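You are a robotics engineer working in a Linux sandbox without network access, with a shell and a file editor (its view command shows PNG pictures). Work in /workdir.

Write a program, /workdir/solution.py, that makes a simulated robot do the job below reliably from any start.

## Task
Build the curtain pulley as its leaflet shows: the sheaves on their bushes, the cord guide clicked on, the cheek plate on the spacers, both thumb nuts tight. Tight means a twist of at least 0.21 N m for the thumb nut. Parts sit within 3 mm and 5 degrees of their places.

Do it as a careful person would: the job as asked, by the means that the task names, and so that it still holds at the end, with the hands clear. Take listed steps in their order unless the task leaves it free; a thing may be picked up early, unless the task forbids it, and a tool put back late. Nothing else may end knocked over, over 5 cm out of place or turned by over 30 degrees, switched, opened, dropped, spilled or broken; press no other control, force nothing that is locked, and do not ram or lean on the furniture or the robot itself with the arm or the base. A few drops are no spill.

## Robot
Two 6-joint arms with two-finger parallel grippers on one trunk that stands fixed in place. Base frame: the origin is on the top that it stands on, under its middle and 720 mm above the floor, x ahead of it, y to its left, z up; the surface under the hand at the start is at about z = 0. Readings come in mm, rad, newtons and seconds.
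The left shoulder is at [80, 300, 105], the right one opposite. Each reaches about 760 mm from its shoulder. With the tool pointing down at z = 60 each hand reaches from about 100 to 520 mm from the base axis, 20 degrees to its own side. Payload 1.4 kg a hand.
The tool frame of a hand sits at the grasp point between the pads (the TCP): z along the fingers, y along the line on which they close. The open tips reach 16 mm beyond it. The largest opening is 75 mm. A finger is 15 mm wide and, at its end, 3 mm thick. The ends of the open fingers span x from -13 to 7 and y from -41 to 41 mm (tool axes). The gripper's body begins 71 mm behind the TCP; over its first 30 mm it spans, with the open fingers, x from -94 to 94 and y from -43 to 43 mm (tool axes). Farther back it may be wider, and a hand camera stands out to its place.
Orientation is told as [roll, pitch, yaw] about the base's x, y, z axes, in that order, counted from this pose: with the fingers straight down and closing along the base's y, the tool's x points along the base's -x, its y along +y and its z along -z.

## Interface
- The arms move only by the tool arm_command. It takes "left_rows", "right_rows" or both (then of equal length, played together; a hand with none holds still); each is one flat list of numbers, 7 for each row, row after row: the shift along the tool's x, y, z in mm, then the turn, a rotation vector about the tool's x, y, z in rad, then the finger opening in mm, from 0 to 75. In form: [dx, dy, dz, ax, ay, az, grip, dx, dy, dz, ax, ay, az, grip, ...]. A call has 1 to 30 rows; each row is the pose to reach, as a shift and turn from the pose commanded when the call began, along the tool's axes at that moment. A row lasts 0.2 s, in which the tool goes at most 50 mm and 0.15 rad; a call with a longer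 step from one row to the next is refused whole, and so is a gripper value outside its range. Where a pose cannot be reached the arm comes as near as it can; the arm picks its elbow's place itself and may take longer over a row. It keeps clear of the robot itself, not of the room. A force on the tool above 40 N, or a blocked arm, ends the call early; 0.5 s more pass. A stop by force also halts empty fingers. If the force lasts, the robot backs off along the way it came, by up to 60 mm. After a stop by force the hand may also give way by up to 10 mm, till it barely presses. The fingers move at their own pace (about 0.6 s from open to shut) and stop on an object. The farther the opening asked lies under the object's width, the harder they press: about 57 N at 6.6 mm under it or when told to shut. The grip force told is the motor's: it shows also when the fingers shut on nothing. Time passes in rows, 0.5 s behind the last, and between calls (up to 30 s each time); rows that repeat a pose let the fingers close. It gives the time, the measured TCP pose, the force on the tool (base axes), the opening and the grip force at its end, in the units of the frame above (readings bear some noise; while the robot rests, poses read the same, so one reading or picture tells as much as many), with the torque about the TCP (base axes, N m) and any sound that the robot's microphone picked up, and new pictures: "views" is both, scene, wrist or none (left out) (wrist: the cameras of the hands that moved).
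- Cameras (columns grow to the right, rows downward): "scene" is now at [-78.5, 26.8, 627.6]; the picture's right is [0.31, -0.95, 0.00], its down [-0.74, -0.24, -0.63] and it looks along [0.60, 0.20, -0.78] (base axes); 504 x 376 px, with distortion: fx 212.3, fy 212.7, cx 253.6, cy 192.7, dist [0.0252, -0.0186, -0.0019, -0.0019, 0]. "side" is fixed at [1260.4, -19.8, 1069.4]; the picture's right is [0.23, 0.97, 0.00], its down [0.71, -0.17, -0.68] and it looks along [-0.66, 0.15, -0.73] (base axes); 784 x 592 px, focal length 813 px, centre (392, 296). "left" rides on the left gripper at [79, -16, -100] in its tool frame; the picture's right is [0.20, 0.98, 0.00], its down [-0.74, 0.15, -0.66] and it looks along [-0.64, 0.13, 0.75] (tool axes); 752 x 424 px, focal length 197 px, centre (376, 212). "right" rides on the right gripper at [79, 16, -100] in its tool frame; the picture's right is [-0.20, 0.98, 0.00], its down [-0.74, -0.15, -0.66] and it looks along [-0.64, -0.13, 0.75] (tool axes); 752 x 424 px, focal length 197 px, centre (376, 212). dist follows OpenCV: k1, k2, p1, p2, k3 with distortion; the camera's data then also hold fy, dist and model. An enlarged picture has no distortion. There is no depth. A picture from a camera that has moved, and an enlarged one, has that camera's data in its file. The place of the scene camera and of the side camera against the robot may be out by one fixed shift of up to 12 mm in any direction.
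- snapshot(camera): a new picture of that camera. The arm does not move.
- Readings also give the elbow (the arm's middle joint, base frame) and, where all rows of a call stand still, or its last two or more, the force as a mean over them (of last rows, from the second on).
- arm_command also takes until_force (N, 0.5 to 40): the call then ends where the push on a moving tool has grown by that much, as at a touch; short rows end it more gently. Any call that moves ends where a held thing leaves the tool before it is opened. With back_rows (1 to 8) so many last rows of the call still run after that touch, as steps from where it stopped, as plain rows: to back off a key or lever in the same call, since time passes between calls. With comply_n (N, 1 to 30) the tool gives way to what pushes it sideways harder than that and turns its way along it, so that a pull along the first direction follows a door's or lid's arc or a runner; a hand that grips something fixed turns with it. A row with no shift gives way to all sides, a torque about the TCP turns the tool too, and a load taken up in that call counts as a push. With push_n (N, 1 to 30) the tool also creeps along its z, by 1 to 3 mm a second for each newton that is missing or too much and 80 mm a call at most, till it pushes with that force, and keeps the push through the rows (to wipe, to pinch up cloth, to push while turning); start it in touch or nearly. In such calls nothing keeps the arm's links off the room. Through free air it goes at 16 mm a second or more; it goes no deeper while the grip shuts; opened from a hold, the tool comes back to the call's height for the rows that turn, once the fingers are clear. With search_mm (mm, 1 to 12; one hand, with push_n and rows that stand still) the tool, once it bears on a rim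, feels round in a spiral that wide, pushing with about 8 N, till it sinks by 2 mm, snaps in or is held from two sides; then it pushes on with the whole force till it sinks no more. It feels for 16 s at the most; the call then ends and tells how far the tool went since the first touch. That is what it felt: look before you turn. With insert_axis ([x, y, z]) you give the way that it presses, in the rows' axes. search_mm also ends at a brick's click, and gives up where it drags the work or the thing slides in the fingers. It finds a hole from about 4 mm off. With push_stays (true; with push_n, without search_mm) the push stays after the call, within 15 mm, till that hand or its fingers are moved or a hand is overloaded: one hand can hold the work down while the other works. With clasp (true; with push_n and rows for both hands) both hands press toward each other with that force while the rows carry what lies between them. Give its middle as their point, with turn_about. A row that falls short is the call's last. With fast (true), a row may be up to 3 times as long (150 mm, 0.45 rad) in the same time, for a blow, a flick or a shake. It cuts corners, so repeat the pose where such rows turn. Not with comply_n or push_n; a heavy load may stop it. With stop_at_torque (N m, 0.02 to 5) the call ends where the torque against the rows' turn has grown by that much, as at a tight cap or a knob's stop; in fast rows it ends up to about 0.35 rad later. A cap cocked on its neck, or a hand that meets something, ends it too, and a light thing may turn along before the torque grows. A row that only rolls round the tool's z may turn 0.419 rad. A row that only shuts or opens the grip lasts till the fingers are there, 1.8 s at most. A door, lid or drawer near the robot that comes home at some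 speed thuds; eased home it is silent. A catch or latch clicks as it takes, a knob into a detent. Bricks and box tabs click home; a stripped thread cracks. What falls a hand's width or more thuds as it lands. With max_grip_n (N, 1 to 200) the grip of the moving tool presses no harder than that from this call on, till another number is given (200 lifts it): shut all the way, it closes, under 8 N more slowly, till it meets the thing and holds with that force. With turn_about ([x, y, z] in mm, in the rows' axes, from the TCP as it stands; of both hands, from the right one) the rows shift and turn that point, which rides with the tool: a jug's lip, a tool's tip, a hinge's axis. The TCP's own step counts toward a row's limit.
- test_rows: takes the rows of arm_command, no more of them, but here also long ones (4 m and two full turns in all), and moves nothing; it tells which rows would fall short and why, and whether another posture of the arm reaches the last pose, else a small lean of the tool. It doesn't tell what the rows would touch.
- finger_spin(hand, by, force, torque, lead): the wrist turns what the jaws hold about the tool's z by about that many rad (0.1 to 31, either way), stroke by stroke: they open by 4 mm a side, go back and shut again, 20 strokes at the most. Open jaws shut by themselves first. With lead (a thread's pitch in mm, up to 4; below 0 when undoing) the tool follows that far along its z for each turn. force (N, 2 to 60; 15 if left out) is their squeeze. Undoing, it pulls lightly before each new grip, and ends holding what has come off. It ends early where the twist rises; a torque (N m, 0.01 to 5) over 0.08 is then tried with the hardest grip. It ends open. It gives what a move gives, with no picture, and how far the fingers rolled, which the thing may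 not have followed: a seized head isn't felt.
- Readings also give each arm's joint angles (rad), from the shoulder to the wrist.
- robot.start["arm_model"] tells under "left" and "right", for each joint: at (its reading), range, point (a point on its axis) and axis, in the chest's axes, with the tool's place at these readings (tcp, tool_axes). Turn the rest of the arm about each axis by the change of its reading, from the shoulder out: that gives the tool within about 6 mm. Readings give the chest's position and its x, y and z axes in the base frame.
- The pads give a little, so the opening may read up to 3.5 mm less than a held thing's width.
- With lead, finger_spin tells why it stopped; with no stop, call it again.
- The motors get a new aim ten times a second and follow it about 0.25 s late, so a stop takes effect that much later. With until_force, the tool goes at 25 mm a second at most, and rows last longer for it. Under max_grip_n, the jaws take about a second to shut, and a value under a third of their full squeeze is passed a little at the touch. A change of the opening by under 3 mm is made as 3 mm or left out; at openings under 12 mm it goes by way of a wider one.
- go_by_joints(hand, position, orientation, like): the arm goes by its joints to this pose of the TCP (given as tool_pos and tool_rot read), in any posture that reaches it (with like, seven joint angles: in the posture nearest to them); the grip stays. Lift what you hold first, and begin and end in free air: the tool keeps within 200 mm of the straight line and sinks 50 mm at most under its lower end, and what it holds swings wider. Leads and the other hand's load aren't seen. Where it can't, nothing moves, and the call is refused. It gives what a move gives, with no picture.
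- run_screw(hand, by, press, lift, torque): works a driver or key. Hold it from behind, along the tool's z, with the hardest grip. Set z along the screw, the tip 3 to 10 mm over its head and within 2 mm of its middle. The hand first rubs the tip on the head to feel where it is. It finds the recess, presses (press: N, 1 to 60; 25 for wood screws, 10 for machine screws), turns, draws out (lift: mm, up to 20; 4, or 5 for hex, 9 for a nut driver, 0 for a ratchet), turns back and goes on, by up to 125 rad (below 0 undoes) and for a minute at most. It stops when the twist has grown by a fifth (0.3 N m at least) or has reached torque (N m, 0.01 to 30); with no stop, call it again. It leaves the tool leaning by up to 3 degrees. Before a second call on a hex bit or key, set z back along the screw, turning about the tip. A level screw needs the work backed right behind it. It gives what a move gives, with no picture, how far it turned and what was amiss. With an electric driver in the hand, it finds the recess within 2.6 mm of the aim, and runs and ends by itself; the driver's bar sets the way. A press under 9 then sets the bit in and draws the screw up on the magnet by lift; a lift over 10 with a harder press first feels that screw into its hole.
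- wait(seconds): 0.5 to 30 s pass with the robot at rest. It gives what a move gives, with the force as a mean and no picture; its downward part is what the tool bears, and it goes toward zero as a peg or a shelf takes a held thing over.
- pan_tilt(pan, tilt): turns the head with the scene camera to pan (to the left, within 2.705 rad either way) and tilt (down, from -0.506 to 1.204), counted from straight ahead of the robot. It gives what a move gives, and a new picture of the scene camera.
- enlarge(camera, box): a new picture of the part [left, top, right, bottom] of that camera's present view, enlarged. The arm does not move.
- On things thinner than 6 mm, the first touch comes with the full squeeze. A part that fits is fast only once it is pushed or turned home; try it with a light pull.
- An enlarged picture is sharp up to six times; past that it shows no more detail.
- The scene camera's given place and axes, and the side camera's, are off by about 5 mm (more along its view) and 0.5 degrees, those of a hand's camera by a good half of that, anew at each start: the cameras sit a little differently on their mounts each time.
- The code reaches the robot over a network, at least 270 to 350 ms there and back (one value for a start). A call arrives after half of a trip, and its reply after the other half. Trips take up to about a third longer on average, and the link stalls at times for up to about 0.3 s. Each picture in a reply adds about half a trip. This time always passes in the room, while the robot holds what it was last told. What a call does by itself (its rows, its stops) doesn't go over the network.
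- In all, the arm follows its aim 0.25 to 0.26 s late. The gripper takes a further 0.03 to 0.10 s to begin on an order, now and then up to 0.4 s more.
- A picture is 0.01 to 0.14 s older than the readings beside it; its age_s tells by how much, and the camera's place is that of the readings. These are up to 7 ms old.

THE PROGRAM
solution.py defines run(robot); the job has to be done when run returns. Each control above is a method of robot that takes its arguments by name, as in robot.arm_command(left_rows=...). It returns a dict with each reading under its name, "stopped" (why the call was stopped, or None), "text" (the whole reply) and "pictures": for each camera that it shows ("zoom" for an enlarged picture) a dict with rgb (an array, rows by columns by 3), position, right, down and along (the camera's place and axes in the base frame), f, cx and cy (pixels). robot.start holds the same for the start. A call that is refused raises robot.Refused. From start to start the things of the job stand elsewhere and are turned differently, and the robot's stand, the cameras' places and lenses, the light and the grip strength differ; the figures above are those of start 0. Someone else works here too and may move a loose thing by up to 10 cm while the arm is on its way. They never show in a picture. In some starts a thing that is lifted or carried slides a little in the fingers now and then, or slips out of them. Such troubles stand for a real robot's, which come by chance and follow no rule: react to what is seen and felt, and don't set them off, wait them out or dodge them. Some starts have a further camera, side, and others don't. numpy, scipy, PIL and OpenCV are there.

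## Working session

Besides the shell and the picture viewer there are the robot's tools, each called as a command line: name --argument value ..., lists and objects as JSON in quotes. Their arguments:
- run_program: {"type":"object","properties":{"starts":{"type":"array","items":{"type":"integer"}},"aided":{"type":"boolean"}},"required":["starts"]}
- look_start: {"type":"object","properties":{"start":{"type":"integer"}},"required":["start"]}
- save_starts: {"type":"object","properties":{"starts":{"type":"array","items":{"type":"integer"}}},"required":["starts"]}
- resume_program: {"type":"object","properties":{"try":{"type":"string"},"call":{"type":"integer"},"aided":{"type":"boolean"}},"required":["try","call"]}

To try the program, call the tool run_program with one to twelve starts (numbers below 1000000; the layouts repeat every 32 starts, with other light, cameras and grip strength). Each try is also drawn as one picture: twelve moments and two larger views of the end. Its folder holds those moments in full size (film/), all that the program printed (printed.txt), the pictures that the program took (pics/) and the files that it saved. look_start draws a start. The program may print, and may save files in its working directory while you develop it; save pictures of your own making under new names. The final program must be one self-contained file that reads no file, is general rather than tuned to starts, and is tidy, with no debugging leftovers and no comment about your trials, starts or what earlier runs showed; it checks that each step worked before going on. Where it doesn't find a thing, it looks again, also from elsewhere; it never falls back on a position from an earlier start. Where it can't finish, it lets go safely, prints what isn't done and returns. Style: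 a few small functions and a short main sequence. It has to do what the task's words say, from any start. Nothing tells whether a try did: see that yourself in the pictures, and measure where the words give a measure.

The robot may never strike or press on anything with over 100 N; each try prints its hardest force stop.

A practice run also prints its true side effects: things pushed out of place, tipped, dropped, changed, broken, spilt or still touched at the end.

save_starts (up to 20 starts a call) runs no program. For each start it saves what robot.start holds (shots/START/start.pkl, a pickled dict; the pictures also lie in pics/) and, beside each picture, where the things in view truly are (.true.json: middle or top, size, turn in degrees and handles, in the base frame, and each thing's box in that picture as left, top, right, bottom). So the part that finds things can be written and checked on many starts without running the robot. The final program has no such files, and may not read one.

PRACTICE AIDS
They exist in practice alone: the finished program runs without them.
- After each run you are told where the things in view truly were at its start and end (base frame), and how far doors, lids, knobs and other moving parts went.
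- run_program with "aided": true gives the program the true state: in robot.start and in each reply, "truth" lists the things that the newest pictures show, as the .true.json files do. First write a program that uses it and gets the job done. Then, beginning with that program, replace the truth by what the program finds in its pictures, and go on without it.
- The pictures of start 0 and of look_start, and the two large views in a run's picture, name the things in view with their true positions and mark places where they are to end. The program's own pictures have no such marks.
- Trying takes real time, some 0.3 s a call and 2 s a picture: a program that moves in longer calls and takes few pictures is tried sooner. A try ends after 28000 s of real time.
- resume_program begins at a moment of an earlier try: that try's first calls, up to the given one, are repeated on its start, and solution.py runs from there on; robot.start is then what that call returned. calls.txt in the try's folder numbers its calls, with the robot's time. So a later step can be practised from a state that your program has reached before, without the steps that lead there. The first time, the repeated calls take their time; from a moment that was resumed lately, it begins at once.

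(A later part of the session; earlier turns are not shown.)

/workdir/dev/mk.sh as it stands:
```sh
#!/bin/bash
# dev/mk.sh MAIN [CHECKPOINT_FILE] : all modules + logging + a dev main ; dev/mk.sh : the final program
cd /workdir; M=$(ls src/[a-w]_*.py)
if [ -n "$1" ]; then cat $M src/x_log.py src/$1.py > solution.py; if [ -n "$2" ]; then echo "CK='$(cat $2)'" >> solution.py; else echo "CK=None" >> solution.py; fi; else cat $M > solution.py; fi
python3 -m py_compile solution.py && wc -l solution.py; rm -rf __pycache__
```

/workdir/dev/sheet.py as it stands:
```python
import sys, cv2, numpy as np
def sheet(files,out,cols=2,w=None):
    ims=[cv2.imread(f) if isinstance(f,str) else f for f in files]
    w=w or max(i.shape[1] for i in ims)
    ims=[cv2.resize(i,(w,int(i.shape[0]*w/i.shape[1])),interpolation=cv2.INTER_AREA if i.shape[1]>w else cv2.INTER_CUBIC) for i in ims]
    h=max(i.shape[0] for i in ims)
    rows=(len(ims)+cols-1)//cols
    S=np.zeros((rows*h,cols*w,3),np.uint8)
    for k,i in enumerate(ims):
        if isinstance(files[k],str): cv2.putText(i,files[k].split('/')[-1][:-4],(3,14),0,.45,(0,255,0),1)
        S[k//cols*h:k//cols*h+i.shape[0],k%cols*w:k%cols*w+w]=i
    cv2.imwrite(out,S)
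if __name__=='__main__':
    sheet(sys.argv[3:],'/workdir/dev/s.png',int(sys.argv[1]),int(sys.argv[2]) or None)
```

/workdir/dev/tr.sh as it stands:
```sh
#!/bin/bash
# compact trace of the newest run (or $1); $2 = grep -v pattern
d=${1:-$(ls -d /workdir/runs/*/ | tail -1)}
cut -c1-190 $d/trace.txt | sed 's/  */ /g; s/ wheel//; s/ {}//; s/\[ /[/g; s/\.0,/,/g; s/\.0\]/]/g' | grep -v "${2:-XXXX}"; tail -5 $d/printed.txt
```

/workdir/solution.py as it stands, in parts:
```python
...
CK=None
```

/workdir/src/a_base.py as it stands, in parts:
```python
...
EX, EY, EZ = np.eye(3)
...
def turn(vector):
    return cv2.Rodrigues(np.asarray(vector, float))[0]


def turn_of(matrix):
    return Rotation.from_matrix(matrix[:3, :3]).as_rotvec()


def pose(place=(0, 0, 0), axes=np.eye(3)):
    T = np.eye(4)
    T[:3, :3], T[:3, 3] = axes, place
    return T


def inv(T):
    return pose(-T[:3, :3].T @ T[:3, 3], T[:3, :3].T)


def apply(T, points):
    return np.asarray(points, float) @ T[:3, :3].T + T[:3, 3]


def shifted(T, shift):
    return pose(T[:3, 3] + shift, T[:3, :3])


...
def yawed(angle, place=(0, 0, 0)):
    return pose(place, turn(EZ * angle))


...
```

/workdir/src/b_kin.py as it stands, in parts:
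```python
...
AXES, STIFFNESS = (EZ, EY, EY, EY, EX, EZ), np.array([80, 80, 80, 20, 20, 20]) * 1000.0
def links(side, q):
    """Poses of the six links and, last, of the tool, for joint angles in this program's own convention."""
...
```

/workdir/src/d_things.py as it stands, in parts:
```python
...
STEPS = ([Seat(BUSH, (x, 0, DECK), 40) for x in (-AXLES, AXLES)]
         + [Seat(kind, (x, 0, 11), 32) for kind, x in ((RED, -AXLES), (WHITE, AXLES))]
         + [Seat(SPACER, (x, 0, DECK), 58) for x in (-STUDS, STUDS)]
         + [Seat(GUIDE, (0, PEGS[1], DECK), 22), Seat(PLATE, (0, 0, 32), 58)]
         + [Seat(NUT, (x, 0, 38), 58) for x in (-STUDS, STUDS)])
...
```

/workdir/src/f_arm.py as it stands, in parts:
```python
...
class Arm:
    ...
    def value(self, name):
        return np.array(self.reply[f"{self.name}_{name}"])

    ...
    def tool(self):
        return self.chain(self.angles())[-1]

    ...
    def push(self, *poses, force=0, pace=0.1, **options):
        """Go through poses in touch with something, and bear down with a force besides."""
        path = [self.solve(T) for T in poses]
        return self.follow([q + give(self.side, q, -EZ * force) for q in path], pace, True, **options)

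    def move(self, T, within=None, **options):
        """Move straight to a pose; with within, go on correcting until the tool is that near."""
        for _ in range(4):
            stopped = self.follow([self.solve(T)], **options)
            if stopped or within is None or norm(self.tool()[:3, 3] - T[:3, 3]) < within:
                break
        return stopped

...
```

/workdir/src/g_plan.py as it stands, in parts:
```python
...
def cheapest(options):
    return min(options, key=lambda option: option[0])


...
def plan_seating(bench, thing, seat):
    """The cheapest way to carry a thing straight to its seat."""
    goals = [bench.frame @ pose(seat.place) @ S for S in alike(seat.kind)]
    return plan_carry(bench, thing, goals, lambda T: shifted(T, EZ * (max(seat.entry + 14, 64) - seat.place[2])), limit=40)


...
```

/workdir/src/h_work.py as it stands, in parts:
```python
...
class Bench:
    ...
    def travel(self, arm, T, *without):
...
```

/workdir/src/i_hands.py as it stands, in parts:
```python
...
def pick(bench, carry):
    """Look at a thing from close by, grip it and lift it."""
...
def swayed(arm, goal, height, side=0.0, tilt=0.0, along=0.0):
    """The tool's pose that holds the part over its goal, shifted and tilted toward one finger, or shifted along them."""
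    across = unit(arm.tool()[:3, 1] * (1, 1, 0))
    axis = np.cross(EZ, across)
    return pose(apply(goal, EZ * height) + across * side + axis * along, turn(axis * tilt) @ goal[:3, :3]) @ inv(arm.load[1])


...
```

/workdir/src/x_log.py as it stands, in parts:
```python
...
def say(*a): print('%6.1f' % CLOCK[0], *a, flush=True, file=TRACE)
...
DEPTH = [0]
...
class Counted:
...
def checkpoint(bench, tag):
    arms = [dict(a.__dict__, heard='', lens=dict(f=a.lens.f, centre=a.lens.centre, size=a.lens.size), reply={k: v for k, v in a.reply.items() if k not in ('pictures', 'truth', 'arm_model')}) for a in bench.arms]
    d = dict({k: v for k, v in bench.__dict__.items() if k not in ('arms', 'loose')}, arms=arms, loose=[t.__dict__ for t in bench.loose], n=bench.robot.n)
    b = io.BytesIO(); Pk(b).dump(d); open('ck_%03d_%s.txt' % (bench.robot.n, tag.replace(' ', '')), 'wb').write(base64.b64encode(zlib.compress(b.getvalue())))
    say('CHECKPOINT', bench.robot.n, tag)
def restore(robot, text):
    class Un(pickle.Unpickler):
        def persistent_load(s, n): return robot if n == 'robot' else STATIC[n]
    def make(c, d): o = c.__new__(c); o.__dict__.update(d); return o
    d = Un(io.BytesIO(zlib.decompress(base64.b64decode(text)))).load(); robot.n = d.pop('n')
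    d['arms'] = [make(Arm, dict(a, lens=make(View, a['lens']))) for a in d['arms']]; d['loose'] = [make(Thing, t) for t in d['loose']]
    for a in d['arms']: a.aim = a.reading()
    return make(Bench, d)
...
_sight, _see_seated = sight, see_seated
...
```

run_program --starts '[1]' --aided true

```text
start 1: the program crashed; ended at 291 s after 190 calls; force stops 1, the hardest at 44 N; side effects: none; picture: runs/028_start1/film.png
truly, at the start (base frame, mm): bronze bush middle [400.0, -181.0, 12.0], turned -150.0 degrees; red sheave wheel middle [491.0, -238.0, 9.0], turned -179.0 degrees; spacer sleeve middle [252.0, 368.0, 12.0], turned 77.0 degrees; bronze bush middle [208.0, -73.0, 12.0], turned -90.0 degrees; white sheave wheel middle [329.0, 215.0, 9.0], turned -19.0 degrees; spacer sleeve middle [256.0, 43.0, 12.0], turned 79.0 degrees; cheek plate middle [473.0, 244.0, 19.0], turned -71.0 degrees; thumb nut middle [311.0, 296.0, 9.0], turned 111.0 degrees; thumb nut middle [496.0, -115.0, 9.0], turned 20.0 degrees; cord guide middle [246.0, -288.0, 9.0], turned 141.0 degrees; batten rest middle [473.0, 244.0, 8.0], turned -71.0 degrees; pulley frame middle [359.0, -30.0, 29.0], turned -90.0 degrees; curtain pulley leaflet middle [640.0, 9.0, 133.0], turned -90.0 degrees
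truly, at the end (base frame, mm): bronze bush middle [360.0, -71.0, 20.0], turned -121.0 degrees; red sheave wheel middle [361.0, 13.0, 35.0], turned -118.0 degrees; spacer sleeve middle [252.0, 368.0, 12.0], turned 77.0 degrees; bronze bush middle [360.0, 11.0, 20.0], turned -58.0 degrees; white sheave wheel middle [329.0, 215.0, 9.0], turned -19.0 degrees; spacer sleeve middle [256.0, 43.0, 12.0], turned 79.0 degrees; cheek plate middle [473.0, 244.0, 19.0], turned -71.0 degrees; thumb nut middle [311.0, 296.0, 9.0], turned 111.0 degrees; thumb nut middle [496.0, -115.0, 9.0], turned 20.0 degrees; cord guide middle [246.0, -288.0, 9.0], turned 141.0 degrees; pulley frame middle [359.0, -30.0, 29.0], turned -90.0 degrees; curtain pulley leaflet middle [640.0, 9.0, 133.0], turned -90.0 degrees; batten rest middle [473.0, 244.0, 8.0], turned -71.0 degrees
Traceback (most recent call last):
  File "solution.py", line 1267, in run
    seat_part(bench,direct,seat); tell(direct.arm,seat.kind.name)
    ~~~~~~~~~^^^^^^^^^^^^^^^^^^^
  File "solution.py", line 1041, in seat_part
    place, T = see_seated(bench, arm, seat)
               ~~~~~~~~~~^^^^^^^^^^^^^^^^^^
  File "solution.py", line 1246, in see_seated
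    try: P, T = _see_seated(bench, arm, seat)
                ~~~~~~~~~~~^^^^^^^^^^^^^^^^^^
  File "solution.py", line 1028, in see_seated
    raise Failure(f"the {kind.name} is not seen on its pins")
<run_path>.Failure: the red sheave is not seen on its pins
```

```bash
cd /workdir; dev/tr.sh "" " fit \|   move\| grip\|push" | cut -c1-150
```

```text
 0.0 tune right
 40.6 [-0.76 0.5 0.03 -7.22 -1.07 7.67 -17.11 -4.27 2.74 -0.45 -0.23 -0.11 0.25 0.17 0.33 -0.24 0.4 0.03] [0.46 1.77 -3.7 -0.02 -0.1 -0.12]
 40.6 tune left
 81.1 [0.69 1.91 -1.62 -0.82 2.14 0.79 -4.35 1.24 -2.78 0.87 -2.03 0.1 0.33 0.08 0.81 0.06 0.42 -0. ] [-2.8 -3.39 -4.48 -0.21 0.08 -0.09]
 81.1 CHECKPOINT 34 bush
 81.1 plan bush 1.1854705546104292 left
 81.1 pick 
 92.4 move [204.9 -67.7 45.4] off [-0.8 -0. -0.9] [0.2 0. -0.1] F [-0.1 0.6 0.5] gap 36.0
 93.5 move [205.5 -70.1 31.4] off [0.5 0.1 1.6] [0. -0. 0.1] F [-0.8 2.7 0. ] gap 36.0
 94.5 move [205.9 -71.4 23.4] off [-0.2 0.1 0.1] [0. -0. -0.1] F [0.5 -0.4 0.6] gap 36.0
 97.4 move [204.3 -65.5 58.4] off [0.4 1.2 -5.2] [0.7 0.1 0.3] F [-0.2 -0.5 -1.5] gap 16.5
 99.7 enter left ('bush', (-41, 0, 8.0))
 99.7 sight [1.1 -0.3 59.3] tilt [-0.1 -0.6 -0. ]
 104.1 move [358.4 13.9 74.2] off [-0.3 0.4 0.1] [-0.1 0. -0. ] F [-1.7 1.2 -0.8] gap 16.5
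 104.1 sight [0.3 -0. 43.1] tilt [-0.1 -0.2 -0. ]
 109.4 move [357.9 14.4 66.2] off [0.5 0.2 0.6] [0. -0. 0.] F [-1.1 0.3 -1.4] gap 16.5
 109.4 sight [-0.3 0.4 35.5] tilt [-0. 0. 0.]
 112.7 sight [0.9 0.6 27.2] tilt [0. -0.3 0. ]
 112.7 work_down left ('bush', (-41, 0, 8.0)) 
 115.7 sight [0.1 0.4 -0.6] tilt [0. 0. -0.]
 118.0 let_go left 35.0
 121.2 seated [-0.2 0.2 -0.7] tilt [-0.4 -0.4]
 121.2 TRUTH bronze bush [400, -181, 12] yaw -150.0 tilt 0 [0, 24]
 121.2 TRUTH bronze bush [360, 12, 20] yaw -59.0 tilt 0 [8, 32]
 121.2 CHECKPOINT 70 bush
 121.2 plan bush 1.2504739290921005 right
 121.2 pick 
 140.8 move [393.7 -183.4 44.4] off [-0.4 1.4 0.1] [-0.2 0.1 -0.2] F [-0.1 0.4 0.2] gap 36.0
 141.8 move [396.2 -183.4 30.4] off [0.2 -0.1 0.4] [-0.1 -0.1 -0.2] F [0.8 0. 0.7] gap 36.0
 146.1 move [397.6 -183.4 22.4] off [0.7 -0.1 -0.9] [0.1 0. 0.1] F [-0.5 -0.2 0.2] gap 36.0
 148.6 move [391.5 -183.4 57.4] off [-0.5 -0.2 -1.9] [-0.1 0. 0. ] F [2.6 0.7 -0.1] gap 17.0
 152.1 enter right ('bush', (41, 0, 8.0))
 152.1 sight [1.5 -1.7 59. ] tilt [-0.7 -2.1 -0. ]
 157.6 move [355.8 -72.5 74.8] off [-0.8 -0.7 -1.3] [0.1 0.2 -0.1] F [-1.2 -0.9 -2.3] gap 17.0
 157.6 sight [-1.2 1.4 40.8] tilt [0.3 -0. 0. ]
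 160.9 move [356.7 -73.7 67.7] off [-0.2 -0.5 -0.1] [-0. 0.2 -0. ] F [1.9 0.8 0.3] gap 17.0
 160.9 sight [-0.6 0. 34.6] tilt [0. 0.2 -0. ]
 164.1 sight [0.4 -0.5 29.1] tilt [0.1 -0.4 0. ]
 164.1 work_down right ('bush', (41, 0, 8.0)) 
 167.2 sight [0.6 -0.5 29. ] tilt [0.3 -2.2 0. ]
 172.0 sight [1.2 -0.5 29. ] tilt [0.6 -2.2 0. ]
 176.8 sight [1.9 -0.4 29. ] tilt [0.9 -2.4 0. ]
 181.8 sight [2.3 0.2 -2.3] tilt [0.4 -1.3 0. ]
 184.6 let_go right 35.0
 187.7 seated [-0.3 -0.2 -0.4] tilt [0.3 -0.5]
 187.7 TRUTH bronze bush [360, -71, 20] yaw -121.0 tilt 0 [8, 32]
 187.7 TRUTH bronze bush [360, 12, 20] yaw -59.0 tilt 0 [8, 32]
 187.7 CHECKPOINT 117 red sheave
 187.7 plan red sheave 2.645182956539101 right
 187.7 pick 
 198.9 move [485.1 -241.2 40.3] off [-0.5 -0.2 0.4] [-0. 0.2 -0.1] F [3.3 0. 0.6] gap 75.0
 199.9 move [487.5 -241.2 26.3] off [2.1 0.1 5.2] [0.1 -0.5 -0.2] F [-2.6 0.6 -0.1] gap 75.0
 204.1 move [488.9 -241.2 18.3] off [-0.7 -0.4 -1.7] [-0.3 0.2 0.1] F [-0.3 0.2 0.3] gap 75.0
 206.7 move [482.9 -241.3 53.3] off [-0.5 -1. -3.6] [-0.2 0.2 0. ] F [-3. -0.3 -2.4] gap 56.0
 209.8 enter right ('red sheave', (-41, 0, 11))
 209.8 sight [0.8 1.6 61.3] tilt [-0.6 -0.4 -0. ]
 215.2 move [359. 7.1 57.5] off [0.3 -0.1 -2. ] [-0.1 0. 0. ] F [-0.3 -0.2 -0.5] gap 56.0
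 215.2 sight [-0.2 -1. 28.8] tilt [-0. 0.2 0. ]
 220.6 move [358.5 7.7 50.7] off [-0.2 -0.5 -1.6] [-0.1 -0. 0.1] F [0.7 -0.3 0.1] gap 56.0
 220.6 sight [-0.7 -0.8 22.5] tilt [0. 0.1 -0. ]
 222.9 move [357.9 8.1 50.6] off [0.2 0.3 0.9] [0.1 0. -0.1] F [-3.2 -3.6 -1.1] gap 56.0
 222.9 sight [0.1 -0.7 25. ] tilt [-0. -0.1 -0. ]
 233.8 sight [1.4 0.8 18.6] tilt [-0.7 -0.5 -0. ]
 236.7 sight [0.5 0.4 26.9] tilt [-0.6 -0.2 -0. ]
 240.0 move [358.9 7.3 50.5] off [0.3 0.5 -0.1] [0.5 0.1 -0.1] F [0. 0.8 0.3] gap 56.0
 240.0 sight [0.5 0.2 23.7] tilt [0.4 -0.3 0. ]
 250.9 sight [0.9 1. 18.1] tilt [0.9 -0.5 0. ]
 250.9 work_down right ('red sheave', (-41, 0, 11)) 
 253.8 sight [0.9 0.9 16.6] tilt [0.4 -1.2 0. ]
 258.7 sight [1.3 0.9 16.5] tilt [0.4 -0.8 0. ]
 263.6 sight [1.2 0.8 16.4] tilt [0.4 -0.2 0. ]
 268.4 sight [1.3 0.8 16.1] tilt [0.2 2.2 -0. ]
 273.4 sight [0.6 0.5 14.6] tilt [0.1 12.4 -0. ]
 278.5 sight [0.3 -0. 13.9] tilt [0.7 17.8 -0.1]
 283.9 STOPPED stopped in row 11 (right hand): the force on the tool passed its limit
 283.9 sight [-0.1 0.1 13.8] tilt [-0.2 18. 0. ]
 286.4 let_go right 35.0
    try: P, T = _see_seated(bench, arm, seat)
                ~~~~~~~~~~~^^^^^^^^^^^^^^^^^^
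  File "solution.py", line 1028, in see_seated
    raise Failure(f"the {kind.name} is not seen on its pins")
<run_path>.Failure: the red sheave is not seen on its pins
```

```bash
cd /workdir && dev/tr.sh "" " fit \|   move\| grip" | grep -A40 "enter right ('red" | grep "push" | cut -c1-150; dev/tr.sh "" " fit \|   move\| grip" | grep -A12 "enter right ('bush" | grep "push" | cut -c1-150
cat > dev/t_k.py <<'EOF'
from env import *
L=[x for f in sys.argv[1:] for x in pickle.load(open(f,'rb'))]
A=[];B=[]
for side,qa,q,F,M in L:
    *chain,tool=links(side,q)
    tau=np.array([Lk[:3,:3]@ax@(np.cross(tool[:3,3]-Lk[:3,3],-F)/1000-M) for Lk,ax in zip(chain,AXES)])
    A.append(qa-q);B.append(tau)
A=np.array(A);B=np.array(B)
for j in range(6):
    ok=np.abs(A[:,j])>0; c=np.polyfit(A[:,j],B[:,j],1); print(j,c,np.corrcoef(A[:,j],B[:,j])[0,1],np.abs(B[:,j]).max(),np.std(B[:,j]-np.polyval(c,A[:,j])))
EOF
cd dev; python3 t_k.py ../runs/028_start1/log.pkl; cd ..; ls runs/028_start1/*sheave*jpg | tail -12
```

```text
 233.8 push [357.5 8.7 39.5] off [1.3 0.4 5.5] [0.2 -0.8 -0.1] F 0 [-2.5 -2. -0.1] T [-0.01 0.01 -0.05]
 236.7 push [359. 7.5 53.4] off [-0.3 0.5 -0. ] [-0.1 -0.6 -0.1] F 0 [-0.7 -0.2 -0.8] T [-0.04 -0.06 -0.01]
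 250.9 push [359. 7.4 39.7] off [-0.8 1.4 4.9] [0.7 0.4 -0.1] F 0 [0.3 1. 1.6] T [0.05 0.05 -0.01]
 253.8 push [358.5 7.7 26.5] off [-0.1 0.2 15.8] [1.1 -0.2 -0.1] F 3 [-0.2 2.3 11.2] T [-0.05 0.05 0. ]
 258.7 push [358.9 7. 25.8] off [-0.6 1.6 16.4] [1.2 -0.3 0.2] F 7 [0.2 1. 14.7] T [-0.09 0.07 0.02]
 263.6 push [358.5 7.3 25.7] off [-0.3 1. 16.1] [1.2 -0.4 -0.1] F 10 [-1.3 -0.8 15.8] T [-0.13 -0.01 -0.01]
 268.4 push [358.2 6.9 25.4] off [-0.8 2.8 15.2] [1.1 -0.4 0.2] F 14 [-1.5 -1.7 17.4] T [0.05 -0.11 0.02]
 273.4 push [357. 7.6 24.4] off [0.6 1.7 12.1] [1.3 -0.1 -0.1] F 19 [-0.1 0.5 24.4] T [-0.05 0.01 0.1 ]
 278.5 push [356.3 6. 21.3] off [0.2 0.7 4.4] [0.9 0.1 -0.1] F 25 [-4.9 -5. 28.2] T [-0.01 -0.27 0.04]
 283.9 push [354.6 3.7 11.2] off [5.3 7.9 17. ] [4.9 -2.1 0.2] F 31 [-1.1 -1.4 2.3] T [0.02 -0.03 0. ]
 286.4 push [359.9 11.6 28.2] off [0.1 -0.1 0. ] [-0. -0.1 -0. ] F 0 [-0.8 -0.3 2. ] T [0.04 -0.01 0.01]
 290.0 push [344.7 -14.4 61.2] off [-3.9 -4.9 -12.3] [-2.5 1.3 -0.3] F 0 [0.3 0.2 -0.3] T [0.04 0. -0.01]
 164.1 push [357. -74. 55.9] off [0.5 -0.4 5.7] [0.3 -0.2 -0.1] F 0 [3.1 1.9 4.9] T [0.02 0. -0.05]
 167.2 push [357. -73.9 32.6] off [-0.7 -0.2 28.2] [1.2 -1.6 0.1] F 3 [-1.2 -0.3 16.4] T [0.05 -0.1 0.02]
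 172.0 push [356.3 -73.4 31.9] off [-0.1 0.4 28.4] [1.4 -1.7 -0.3] F 7 [-1.8 -1.7 17.8] T [0.09 -0.12 0.05]
0 [ 1.899 -0.009] 0.0222372341541403 0.7621299999999999 0.22419041920868105
1 [79.255  0.021] 0.9725566081439353 11.056564732534582 0.5157901863112013
2 [65.816  0.078] 0.8300438321648764 6.302865320610108 0.7899093619309399
3 [ 8.019 -0.01 ] 0.2703794781673877 1.184282532641148 0.42411216792233025
4 [ 0.177 -0.005] 0.010250825099563264 0.2282403499366828 0.08810625500145947
5 [ 1.738 -0.001] 0.1107368839405379 0.18348279582529908 0.04509505825048749
runs/028_start1/f112_redsheave_97.jpg
runs/028_start1/f115_redsheave_96.jpg
runs/028_start1/f118_redsheave_97.jpg
runs/028_start1/f121_redsheave_97.jpg
runs/028_start1/f124_redsheave_96.jpg
runs/028_start1/f127_redsheave_96.jpg
runs/028_start1/f130_redsheave_39.jpg
runs/028_start1/f131_redsheave_95.jpg
runs/028_start1/f137_redsheave_40.jpg
runs/028_start1/f138_redsheave_93.jpg
runs/028_start1/f144_redsheave_44.jpg
runs/028_start1/f145_redsheave_93.jpg
```

```bash
cd /workdir && python3 dev/sheet.py 2 752 runs/028_start1/f112* runs/028_start1/f124* runs/028_start1/f131* runs/028_start1/f145*; grep -h "TRUTH.*\(sheave\|bush\)" runs/0{15,16,17,18,19,20,21,22,23,24}*/trace.txt | grep "\[3[56]" | awk '{print $1,$3,$(NF-9),$(NF-8),$(NF-7),$(NF-5),$(NF-3)}' | tr '\n' ';' | cut -c1-3000
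```

```text
328.7 bronze [361.0, -71.0, 20.0] -30.0 0;328.7 red [360.0, 11.0, 33.0] -120.0 1;328.7 bronze [360.0, 11.0, 20.0] -164.0 0;330.3 bronze [361.0, -71.0, 20.0] -30.0 0;330.3 red [360.0, 11.0, 33.0] -120.0 1;330.3 bronze [360.0, 11.0, 20.0] -164.0 0;331.9 bronze [361.0, -71.0, 20.0] -30.0 0;331.9 red [360.0, 11.0, 33.0] -120.0 2;331.9 bronze [360.0, 11.0, 20.0] -164.0 0;333.4 bronze [361.0, -71.0, 20.0] -30.0 0;333.4 red [360.0, 11.0, 33.0] -120.0 2;333.4 bronze [360.0, 11.0, 20.0] -164.0 0;335.0 bronze [361.0, -71.0, 20.0] -30.0 0;335.0 red [360.0, 11.0, 33.0] -120.0 2;335.0 bronze [360.0, 11.0, 20.0] -164.0 0;336.6 bronze [361.0, -71.0, 20.0] -30.0 0;336.6 red [360.0, 11.0, 33.0] -120.0 2;336.6 bronze [360.0, 11.0, 20.0] -164.0 0;338.1 bronze [361.0, -71.0, 20.0] -30.0 0;338.1 red [360.0, 11.0, 33.0] -120.0 2;338.1 bronze [360.0, 11.0, 20.0] -164.0 0;340.7 red [360.0, 11.0, 33.0] -120.0 2;342.7 red [360.0, 11.0, 33.0] -120.0 2;347.0 red [360.0, 11.0, 33.0] -120.0 2;411.3 bronze [361.0, -71.0, 20.0] -30.0 1;411.3 bronze [360.0, 11.0, 20.0] -164.0 0;411.3 white [361.0, -71.0, 33.0] -60.0 4;412.9 bronze [361.0, -71.0, 20.0] -30.0 1;412.9 bronze [360.0, 11.0, 20.0] -164.0 0;412.9 white [361.0, -71.0, 32.0] -60.0 4;414.5 bronze [361.0, -71.0, 20.0] -30.0 0;414.5 bronze [360.0, 11.0, 20.0] -164.0 0;414.5 white [361.0, -71.0, 32.0] -60.0 4;416.1 bronze [361.0, -71.0, 20.0] -30.0 0;416.1 bronze [360.0, 11.0, 20.0] -164.0 0;416.1 white [361.0, -71.0, 32.0] -60.0 4;417.6 bronze [361.0, -71.0, 20.0] -30.0 0;417.6 bronze [360.0, 11.0, 20.0] -164.0 0;417.6 white [361.0, -71.0, 32.0] -60.0 4;419.2 bronze [361.0, -71.0, 20.0] -30.0 0;419.2 bronze [360.0, 11.0, 20.0] -164.0 0;419.2 white [361.0, -71.0, 32.0] -60.0 4;420.7 bronze [361.0, -71.0, 20.0] -30.0 0;420.7 bronze [360.0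, 11.0, 20.0] -164.0 0;420.7 white [361.0, -71.0, 32.0] -60.0 4;423.4 white [361.0, -71.0, 32.0] -60.0 4;425.1 white [361.0, -71.0, 32.0] -60.0 4;429.4 white [361.0, -71.0, 32.0] -60.0 4;246.0 red [363.0, 10.0, 40.0] -120.0 6;248.3 red [360.0, 10.0, 38.0] -120.0 6;252.9 red [360.0, 10.0, 38.0] -120.0 1;255.3 bronze [361.0, -71.0, 20.0] -30.0 0;255.3 red [359.0, 10.0, 52.0] -120.0 1;255.3 bronze [360.0, 11.0, 34.0] -165.0 1;266.9 red [359.0, 11.0, 38.0] -120.0 6;269.3 red [359.0, 11.0, 38.0] -120.0 6;273.9 red [360.0, 10.0, 38.0] -120.0 1;276.3 bronze [361.0, -71.0, 20.0] -30.0 0;276.3 red [360.0, 11.0, 54.0] -120.0 1;276.3 bronze [360.0, 11.0, 37.0] -165.0 3;291.1 red [361.0, 10.0, 39.0] -120.0 6;293.4 red [361.0, 10.0, 38.0] -120.0 6;298.1 red [361.0, 11.0, 37.0] -120.0 1;300.4 bronze [361.0, -71.0, 20.0] -30.0 0;300.4 red [361.0, 10.0, 48.0] -120.0 1;300.4 bronze [361.0, 11.0, 31.0] -165.0 0;314.3 red [359.0, 11.0, 41.0] -120.0 6;316.6 red [360.0, 11.0, 41.0] -120.0 6;321.2 red [361.0, 11.0, 40.0] -120.0 1;323.0 red [360.0, 11.0, 37.0] -120.0 2;326.0 red [360.0, 11.0, 37.0] -120.0 2;366.2 white [358.0, -72.0, 40.0] -60.0 6;368.5 white [360.0, -72.0, 41.0] -60.0 6;373.1 white [358.0, -73.0, 
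```

View /workdir/dev/s.png

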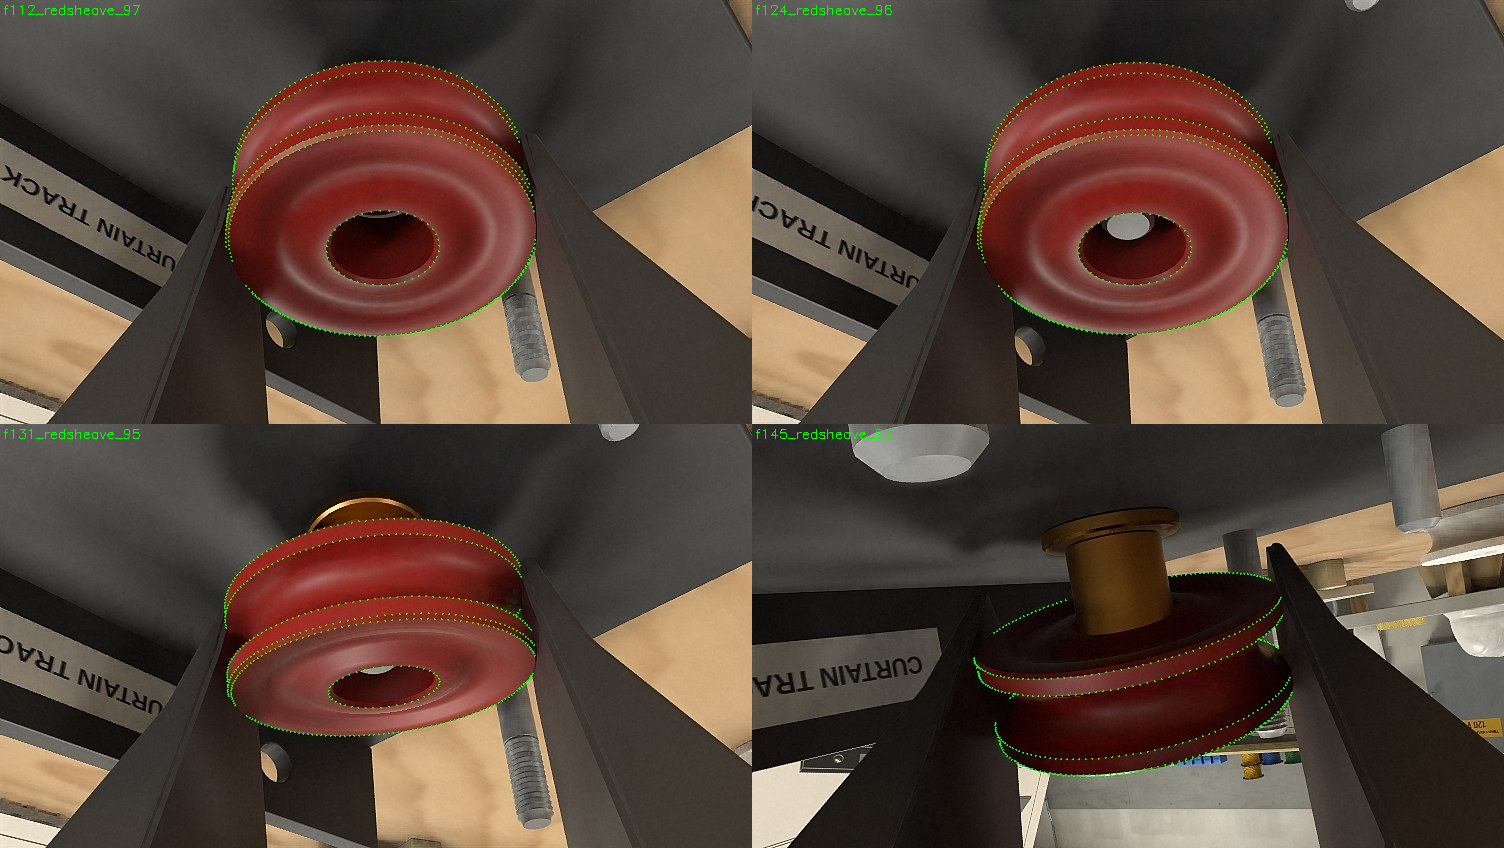

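```bash
cd /workdir && cat > src/x_t4.py <<'EOF'
def run(robot):
    robot=Counted(robot); bench=restore(robot,CK); seat=STEPS[2]
    carry=cheapest(plan_seating(bench,t,seat) for t in bench.loose if t.kind is seat.kind); arm=carry.arm
    pick(bench,carry); bench.travel(arm,shifted(carry.end,EZ*45)); checkpoint(bench,'over')
    def seen():
        DEPTH[0]+=1; G,h=_sight(bench,arm,seat); DEPTH[0]-=1; D=inv(G)@arm.tool()@arm.load[1]
        return G,h,'%.1f(%.1f %.1f|%.0f %.0f|%.0f)'%(h,D[0,3],D[1,3],*np.degrees(turn_of(D))[:2],arm.value('contact_force')[2])
    def truth():
        t=robot.snapshot(camera=arm.name)['truth']; return [(x['centre'][2],x['yaw'],x['tilt']) for x in t if ('bush' in x['name'] or 'red' in x['name']) and x['centre'][1]>-20]
    for k in range(10):
        G,h,s=seen(); G=G@yawed(0.09 if k else -0.2); arm.move(swayed(arm,G,28),1.0); G,h,s=seen(); t=truth(); arm.move(swayed(arm,G,24),1.0); G,h,s=seen(); out=[s]
        R,tl=((3,0),(5,0),(0,.05),(3,0),(1.5,0))[k%5]
        def at(z,a):
            d=np.array([np.cos(a),np.sin(a),0]); return pose(apply(G,EZ*z)+d*R,turn(np.cross(EZ,d)*tl)@G[:3,:3])@inv(arm.load[1])
        for j in range(7):
            arm.push(*[at(max(h,0)-7*i/24,i*np.pi/4) for i in range(25)],pace=.3)
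            G,h,s=seen(); out.append(s)
            if h<.8 or j>2 and h>20: break
        say('TRIAL',k,R,tl,t,truth(),*out)
        arm.push(*[at(h+(34-h)*i/32,i*np.pi/4) for i in range(33)],pace=.3)
EOF
dev/mk.sh x_t4 runs/028_start1/ck_117_redsheave.txt
```

```text
1269 solution.py
```

resume_program --try "028_start1" --call 117 --aided true

```text
start 1: the program ran to its end; ended at 865 s after 365 calls; force stops 0; side effects: cp sheave1 is still touched; picture: runs/029_start1/film.png
truly, at the start (base frame, mm): bronze bush middle [400.0, -181.0, 12.0], turned -150.0 degrees; red sheave wheel middle [491.0, -238.0, 9.0], turned -179.0 degrees; spacer sleeve middle [252.0, 368.0, 12.0], turned 77.0 degrees; bronze bush middle [208.0, -73.0, 12.0], turned -90.0 degrees; white sheave wheel middle [329.0, 215.0, 9.0], turned -19.0 degrees; spacer sleeve middle [256.0, 43.0, 12.0], turned 79.0 degrees; cheek plate middle [473.0, 244.0, 19.0], turned -71.0 degrees; thumb nut middle [311.0, 296.0, 9.0], turned 111.0 degrees; thumb nut middle [496.0, -115.0, 9.0], turned 20.0 degrees; cord guide middle [246.0, -288.0, 9.0], turned 141.0 degrees; batten rest middle [473.0, 244.0, 8.0], turned -71.0 degrees; pulley frame middle [359.0, -30.0, 29.0], turned -90.0 degrees; curtain pulley leaflet middle [640.0, 9.0, 133.0], turned -90.0 degrees
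truly, at the end (base frame, mm): bronze bush middle [360.0, -71.0, 20.0], turned -121.0 degrees; red sheave wheel middle [360.0, 11.0, 52.0], turned -80.0 degrees; spacer sleeve middle [252.0, 368.0, 12.0], turned 77.0 degrees; bronze bush middle [360.0, 11.0, 37.0], turned -10.0 degrees; white sheave wheel middle [329.0, 215.0, 9.0], turned -19.0 degrees; spacer sleeve middle [256.0, 43.0, 12.0], turned 79.0 degrees; cheek plate middle [473.0, 244.0, 19.0], turned -71.0 degrees; thumb nut middle [311.0, 296.0, 9.0], turned 111.0 degrees; thumb nut middle [496.0, -115.0, 9.0], turned 20.0 degrees; cord guide middle [246.0, -288.0, 9.0], turned 141.0 degrees; pulley frame middle [359.0, -30.0, 29.0], turned -90.0 degrees; batten rest middle [473.0, 244.0, 8.0], turned -71.0 degrees; curtain pulley leaflet middle [640.0, 9.0, 133.0], turned -90.0 degrees
```

```bash
cd /workdir && d=$(ls -d runs/*/ | tail -1); grep "TRIAL\|STOP\|CHECK" $d/trace.txt | sed 's/\.0,/,/g'; tail -5 $d/printed.txt
```

```text
 203.6 CHECKPOINT 126 over
 243.3 TRIAL 0 3 0 [(52, -132, 0), (20, -59, 0)] [(41, -132, 1), (20, -59, 0)] 21.9(0.2 -1.2|-0 0|-1) 20.6(2.7 -0.3|-0 -1|1) 20.6(3.2 -1.5|-0 -1|1) 20.6(2.8 -1.4|-0 -1|-1) 20.6(2.8 -0.3|-0 -1|1)
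 310.7 TRIAL 1 5 0 [(47, -127, 0), (20, -59, 0)] [(37, -127, 0), (20, -60, 0)] 23.8(-0.0 0.2|0 0|0) 19.2(0.7 -1.0|-0 0|0) 18.1(1.1 -1.0|-0 -0|2) 17.3(1.2 -1.0|-0 -0|1) 17.0(1.2 -1.0|-0 -0|0) 16.9(1.3 -0.8|-0 -0|2) 16.5(1.1 -1.1|-0 -0|2) 16.4(0.8 -1.0|0 0|3)
 379.6 TRIAL 2 0 0.05 [(51, -122, 1), (35, -55, 1)] [(37, -121, 2), (20, -52, 1)] 24.8(0.2 -0.7|-0 -0|1) 17.3(0.6 -0.9|2 1|0) 16.8(1.0 -1.0|2 1|1) 16.7(1.1 -0.9|2 1|1) 16.6(1.1 -0.9|2 1|2) 16.6(1.1 -0.9|2 1|0) 16.6(1.2 -0.8|2 1|2) 16.7(1.1 -0.9|2 1|1)
 446.3 TRIAL 3 3 0 [(48, -116, 1), (31, -47, 1)] [(37, -116, 0), (20, -47, 0)] 24.6(0.3 -0.1|-1 -0|-0) 20.2(0.1 -0.3|-0 -0|-2) 16.4(0.2 -0.4|0 -0|0) 16.5(0.4 -0.3|0 -1|0) 16.5(0.4 -0.2|0 -1|2) 16.5(0.5 -0.1|-0 -1|-0) 16.5(0.4 -0.1|0 -1|1) 16.4(0.5 -0.1|0 -1|0)
 513.9 TRIAL 4 1.5 0 [(47, -111, 0), (31, -42, 0)] [(37, -110, 0), (20, -41, 0)] 23.8(0.1 -0.4|-0 -0|0) 16.9(0.1 -0.1|-0 0|-2) 16.4(0.2 -0.1|-0 -0|1) 16.4(0.1 -0.5|-0 -0|2) 16.4(0.1 -0.4|-0 -0|1) 16.5(0.1 -0.4|-0 -0|1) 16.4(0.1 -0.4|-0 -0|1) 16.4(0.1 -0.2|-0 -0|2)
 581.7 TRIAL 5 3 0 [(48, -105, 0), (31, -36, 0)] [(36, -104, 1), (20, -36, 0)] 24.1(0.0 -0.5|0 -0|-1) 17.4(0.1 -0.3|-0 0|-0) 16.3(0.1 -0.8|-0 -0|1) 16.3(0.3 -0.7|-0 -0|1) 16.3(0.4 -0.8|-0 -0|0) 16.3(0.2 -0.7|-0 -0|2) 16.2(0.4 -0.9|-0 -0|1) 16.2(0.2 -0.7|-0 -0|0)
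 650.5 TRIAL 6 5 0 [(46, -99, 0), (30, -30, 0)] [(36, -98, 0), (20, -30, 0)] 24.0(-0.0 -0.5|-0 -0|-1) 19.4(0.1 -0.8|-0 0|-2) 16.1(0.3 -0.8|-0 -0|-0) 16.0(0.2 -0.9|-0 -0|1) 16.0(0.3 -0.8|-0 -0|-0) 16.0(0.3 -0.9|-0 -0|0) 16.0(0.3 -0.9|-0 -0|-0) 16.0(0.3 -0.9|-0 -0|-1)
 719.6 TRIAL 7 0 0.05 [(48, -93, 0), (31, -25, 0)] [(36, -91, 2), (20, -21, 3)] 23.9(-0.1 -0.4|-0 -0|-0) 20.2(0.2 -0.8|2 -0|-2) 16.7(0.3 -0.8|2 -0|-2) 16.2(0.5 -0.9|2 -1|0) 16.1(0.4 -1.0|2 -1|0) 16.0(0.4 -1.0|2 -1|0) 15.8(0.2 -1.0|2 -1|1) 15.6(0.3 -1.1|2 -1|0)
 790.5 TRIAL 8 3 0 [(49, -85, 1), (34, -16, 0)] [(35, -86, 0), (20, -16, 0)] 23.9(0.1 -0.3|-0 0|-2) 16.1(0.0 -0.4|0 0|-1) 15.1(0.0 -0.3|-0 -0|2) 15.0(0.2 -0.3|-0 -1|2) 14.9(0.1 -0.3|0 -0|2) 14.9(0.3 -0.3|0 -0|2) 14.7(0.3 -0.3|-0 -0|2) 14.7(0.3 -0.3|-0 -0|2)
 855.2 TRIAL 9 1.5 0 [(48, -81, 0), (33, -11, 0)] [(35, -80, 0), (20, -10, 0)] 23.4(-0.2 -0.5|0 -0|-0) 15.2(0.1 -0.2|0 -0|-2) 14.7(0.1 -0.2|-0 -0|2) 14.6(0.0 -0.2|-0 -0|2) 14.6(0.0 -0.2|-0 -0|1) 14.6(0.1 -0.2|-0 -0|2) 14.5(0.0 -0.2|-0 -0|1) 14.5(0.0 -0.2|-0 -0|2)
```

```bash
cd /workdir
dev/tr.sh runs/024_start1 " fit \|move" | cut -c1-140 | sed -n 1,45p; dev/tr.sh runs/014_start1 " fit " | grep -A26 "insert right red" | grep -A14 "press" | tail -16 | cut -c1-140
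```

```text
 0.0 plan red sheave 3.765851249346841
 0.0 pick right red sheave 
 227.4 grip 56.0 53.3
 233.2 start seen [-0.96 -0.73 42.65] tilt [0.3 -1.2] F [0.5 0.2 1.6]
 235.4 above seen [-1.06 -0.97 24.07] tilt [-0.2 0.1] F [0.4 0. -0.2]
 238.3 push [360. 7.2 40.6] off [0.9 0.6 5.2] [-0.1 -0.1 0.1] F [1.3 2.1 4.8]
 238.3 peck seen [-0.42 1.23 17.87] tilt [-0. -0.1] F [1.3 2.1 4.8]
 242.1 push [359.6 7.4 35.8] off [1. 0.2 9.3] [0.6 0.1 0.2] F [1.2 0.1 5.7]
 242.1 locked seen [-0.07 1.36 16.87] tilt [0.7 0.2] F [1.2 0.1 5.7]
 247.6 push [359.6 7.4 14.8] off [-0. 1. 22.3] [1.5 -0.3 -0.1] F [-1.8 -1.4 8.1]
 247.6 cycle seen [-0.79 1.11 9.26] tilt [1.7 -0.1] F [-1.8 -1.4 8.1]
 253.0 push [359.7 7.8 3.2] off [0.1 1.4 29. ] [1.5 -0.5 -0. ] F [0. -1.4 11.9]
 253.0 cycle seen [-0.96 1.08 4.5 ] tilt [0.4 -0.1] F [0. -1.4 11.9]
 258.6 push [359.8 7.9 -5.5] off [-0.2 1. 32.9] [1.8 -0.4 -0. ] F [-2.6 -2.4 11.6]
 258.6 cycle seen [-1.3 0.29 0.02] tilt [0.6 0.1] F [-2.6 -2.4 11.6]
 258.6 TRUTH bronze bush [361, -71, 20] yaw -30.0 tilt 0 [8, 32]
 258.6 TRUTH red sheave [360, 12, 20] yaw -113.0 tilt 0 [11, 29]
 258.6 TRUTH bronze bush [360, 12, 20] yaw -166.0 tilt 0 [8, 32]
 262.7 push [359.6 8.9 27.4] off [0.2 0.2 1.2] [0.2 0.1 0.1] F [3. 3.1 1.7]
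 262.7 let_go right 40
 266.3 TRUTH red sheave [361, 12, 20] yaw -112.0 tilt 0 [11, 29]
 266.3 plan white sheave 4.5694146974726895
 266.3 pick left white sheave 
 289.6 grip 56.0 53.0
 296.2 start seen [1.24 -0.84 39.9 ] tilt [0.2 -0.1] F [-4.1 6.1 -2.2]
 301.6 above seen [1.97 -0.15 24.7 ] tilt [-1.3 -1.1] F [0.7 -0.1 -1. ]
 304.5 push [359. -68.3 42.8] off [-0.6 -0.4 7.9] [-0.4 -0.3 -0.2] F [0.6 -0.8 2.8]
 304.5 peck seen [0.96 -0.43 20.68] tilt [-1.2 -1.2] F [0.6 -0.8 2.8]
 307.1 push [359.2 -68. 55.2] off [0.2 0.4 0.8] [-0.2 -0.2 -0.2] F [2.3 -2.4 -0.1]
 311.4 above seen [-1.22 1.41 23.42] tilt [-0.7 -0.8] F [-0.7 0.9 -1.1]
 314.4 push [358.3 -68.8 42.5] off [-0.2 0.5 7.9] [-0.3 -0.3 0.2] F [-2.2 4.2 0.8]
 314.4 peck seen [-0.92 1.2 20.61] tilt [-1.2 -1.2] F [-2.2 4.2 0.8]
 317.2 push [357.3 -69.5 55. ] off [1. 1.3 2.5] [-0.2 -0.1 -0.2] F [0.9 -0.7 0.4]
 319.3 above seen [0.88 -0.79 23.5 ] tilt [-0.8 -0.9] F [-1.4 1.1 -1. ]
 322.2 push [357.7 -69.6 42.7] off [-1.5 -0.5 8.2] [-0.3 -0.2 -0.1] F [1.4 -1.1 4.3]
 322.2 peck seen [1.01 -0.89 20.66] tilt [-1.1 -1.1] F [1.4 -1.1 4.3]
 325.0 push [357.4 -69.4 55.4] off [-1.1 -0.6 -1.5] [0.1 0.1 -0.1] F [-0.3 2.6 -1.1]
 335.1 push [357.4 -69.4 44.4] off [-0. 0.4 3.9] [-0.7 0.6 -0. ] F [-1.1 0.8 0.2]
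 335.1 in seen [0.06 -0.34 17.89] tilt [-1.6 -0.1] F [-1.1 0.8 0.2]
 338.9 push [357.4 -69.4 38.3] off [0.9 1.3 9.1] [-0.4 -0.1 0.2] F [1.1 -2.5 3.6]
 338.9 locked seen [0.2 -0.41 17.15] tilt [-1.1 -0.9] F [1.1 -2.5 3.6]
 346.0 push [357.4 -69.4 17.5] off [1.1 0.3 24.8] [-1.8 -0.7 0.5] F [0.5 -1.1 6.9]
 346.0 cycle seen [1.04 0.93 12.8 ] tilt [-2.6 -1.5] F [0.5 -1.1 6.9]
 353.1 push [357.9 -70.4 9.2] off [0.2 -0.4 31.1] [-2.1 -1.1 0.3] F [0.5 0.2 8.8]
 353.1 cycle seen [1.06 0.87 10.89] tilt [0.3 0.4] F [0.5 0.2 8.8]
 272.1 move [359.7 7.2 63. ] off [0.3 0. -0.2] [0. -0.2 -0. ] F [0. -0.3 -1.4] gap 55.8
 277.5 move [358.2 8.6 58.9] off [-0.7 -1.2 -3. ] [-0.2 0.1 0.1] F [-1. -1.9 -1.8] gap 55.8
 283.0 move [358.5 8.1 53.6] off [0.1 0.8 0.6] [-0. -0.3 -0.3] F [-0.2 -0.4 0.1] gap 55.8
 283.0 press right 6
 284.3 move [358.6 9. 46.2] off [0.5 -1.2 -0.9] [-0.1 0.2 -0.1] F [0.6 0.4 -0.8] gap 55.8
 285.3 move [359.1 7.7 43.1] off [-1.2 1.1 1. ] [0. -0. 0.2] F [-0.6 -0.4 0.1] gap 55.8
 285.3 press -> -0.4555604356956522 cpu 0
 285.3 press right 25
 286.6 move [357.9 8.9 36.1] off [0.4 0.3 -0.9] [-0. -0. -0.] F [-0.3 0.6 2.1] gap 55.8
 287.8 move [358.3 9.2 28.1] off [0.4 -0.2 7.2] [0.2 -0.2 -0.1] F [1.5 0.2 4.7] gap 55.8
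 289.1 move [358.7 9. 28.1] off [-0.4 0.3 6.9] [0.1 -0. 0. ] F [1.8 2.1 6.9] gap 55.8
 290.4 move [358.3 9.3 28.1] off [0.9 -1.6 6.5] [0.6 -0.5 -0.1] F [-2.6 -2.3 8.2] gap 55.8
 291.6 move [359.2 7.7 28.1] off [-0.9 0.8 6.5] [-0. -0.1 0. ] F [0.6 -0.3 11.9] gap 55.8
 292.8 move [358.3 8.6 28.1] off [-0.2 -0. 6.2] [0.4 -0.5 0.1] F [0. -0.9 13.2] gap 55.8
 294.1 move [358.1 8.6 28.1] off [-0.1 0.6 5. ] [0.1 -0.1 -0. ] F [0.5 -0.3 16.3] gap 55.8
 295.3 move [357.9 9.2 28.1] off [0.3 -0.1 2.8] [0.1 -0.1 0. ] F [-1.3 -1.3 16.7] gap 55.8
```

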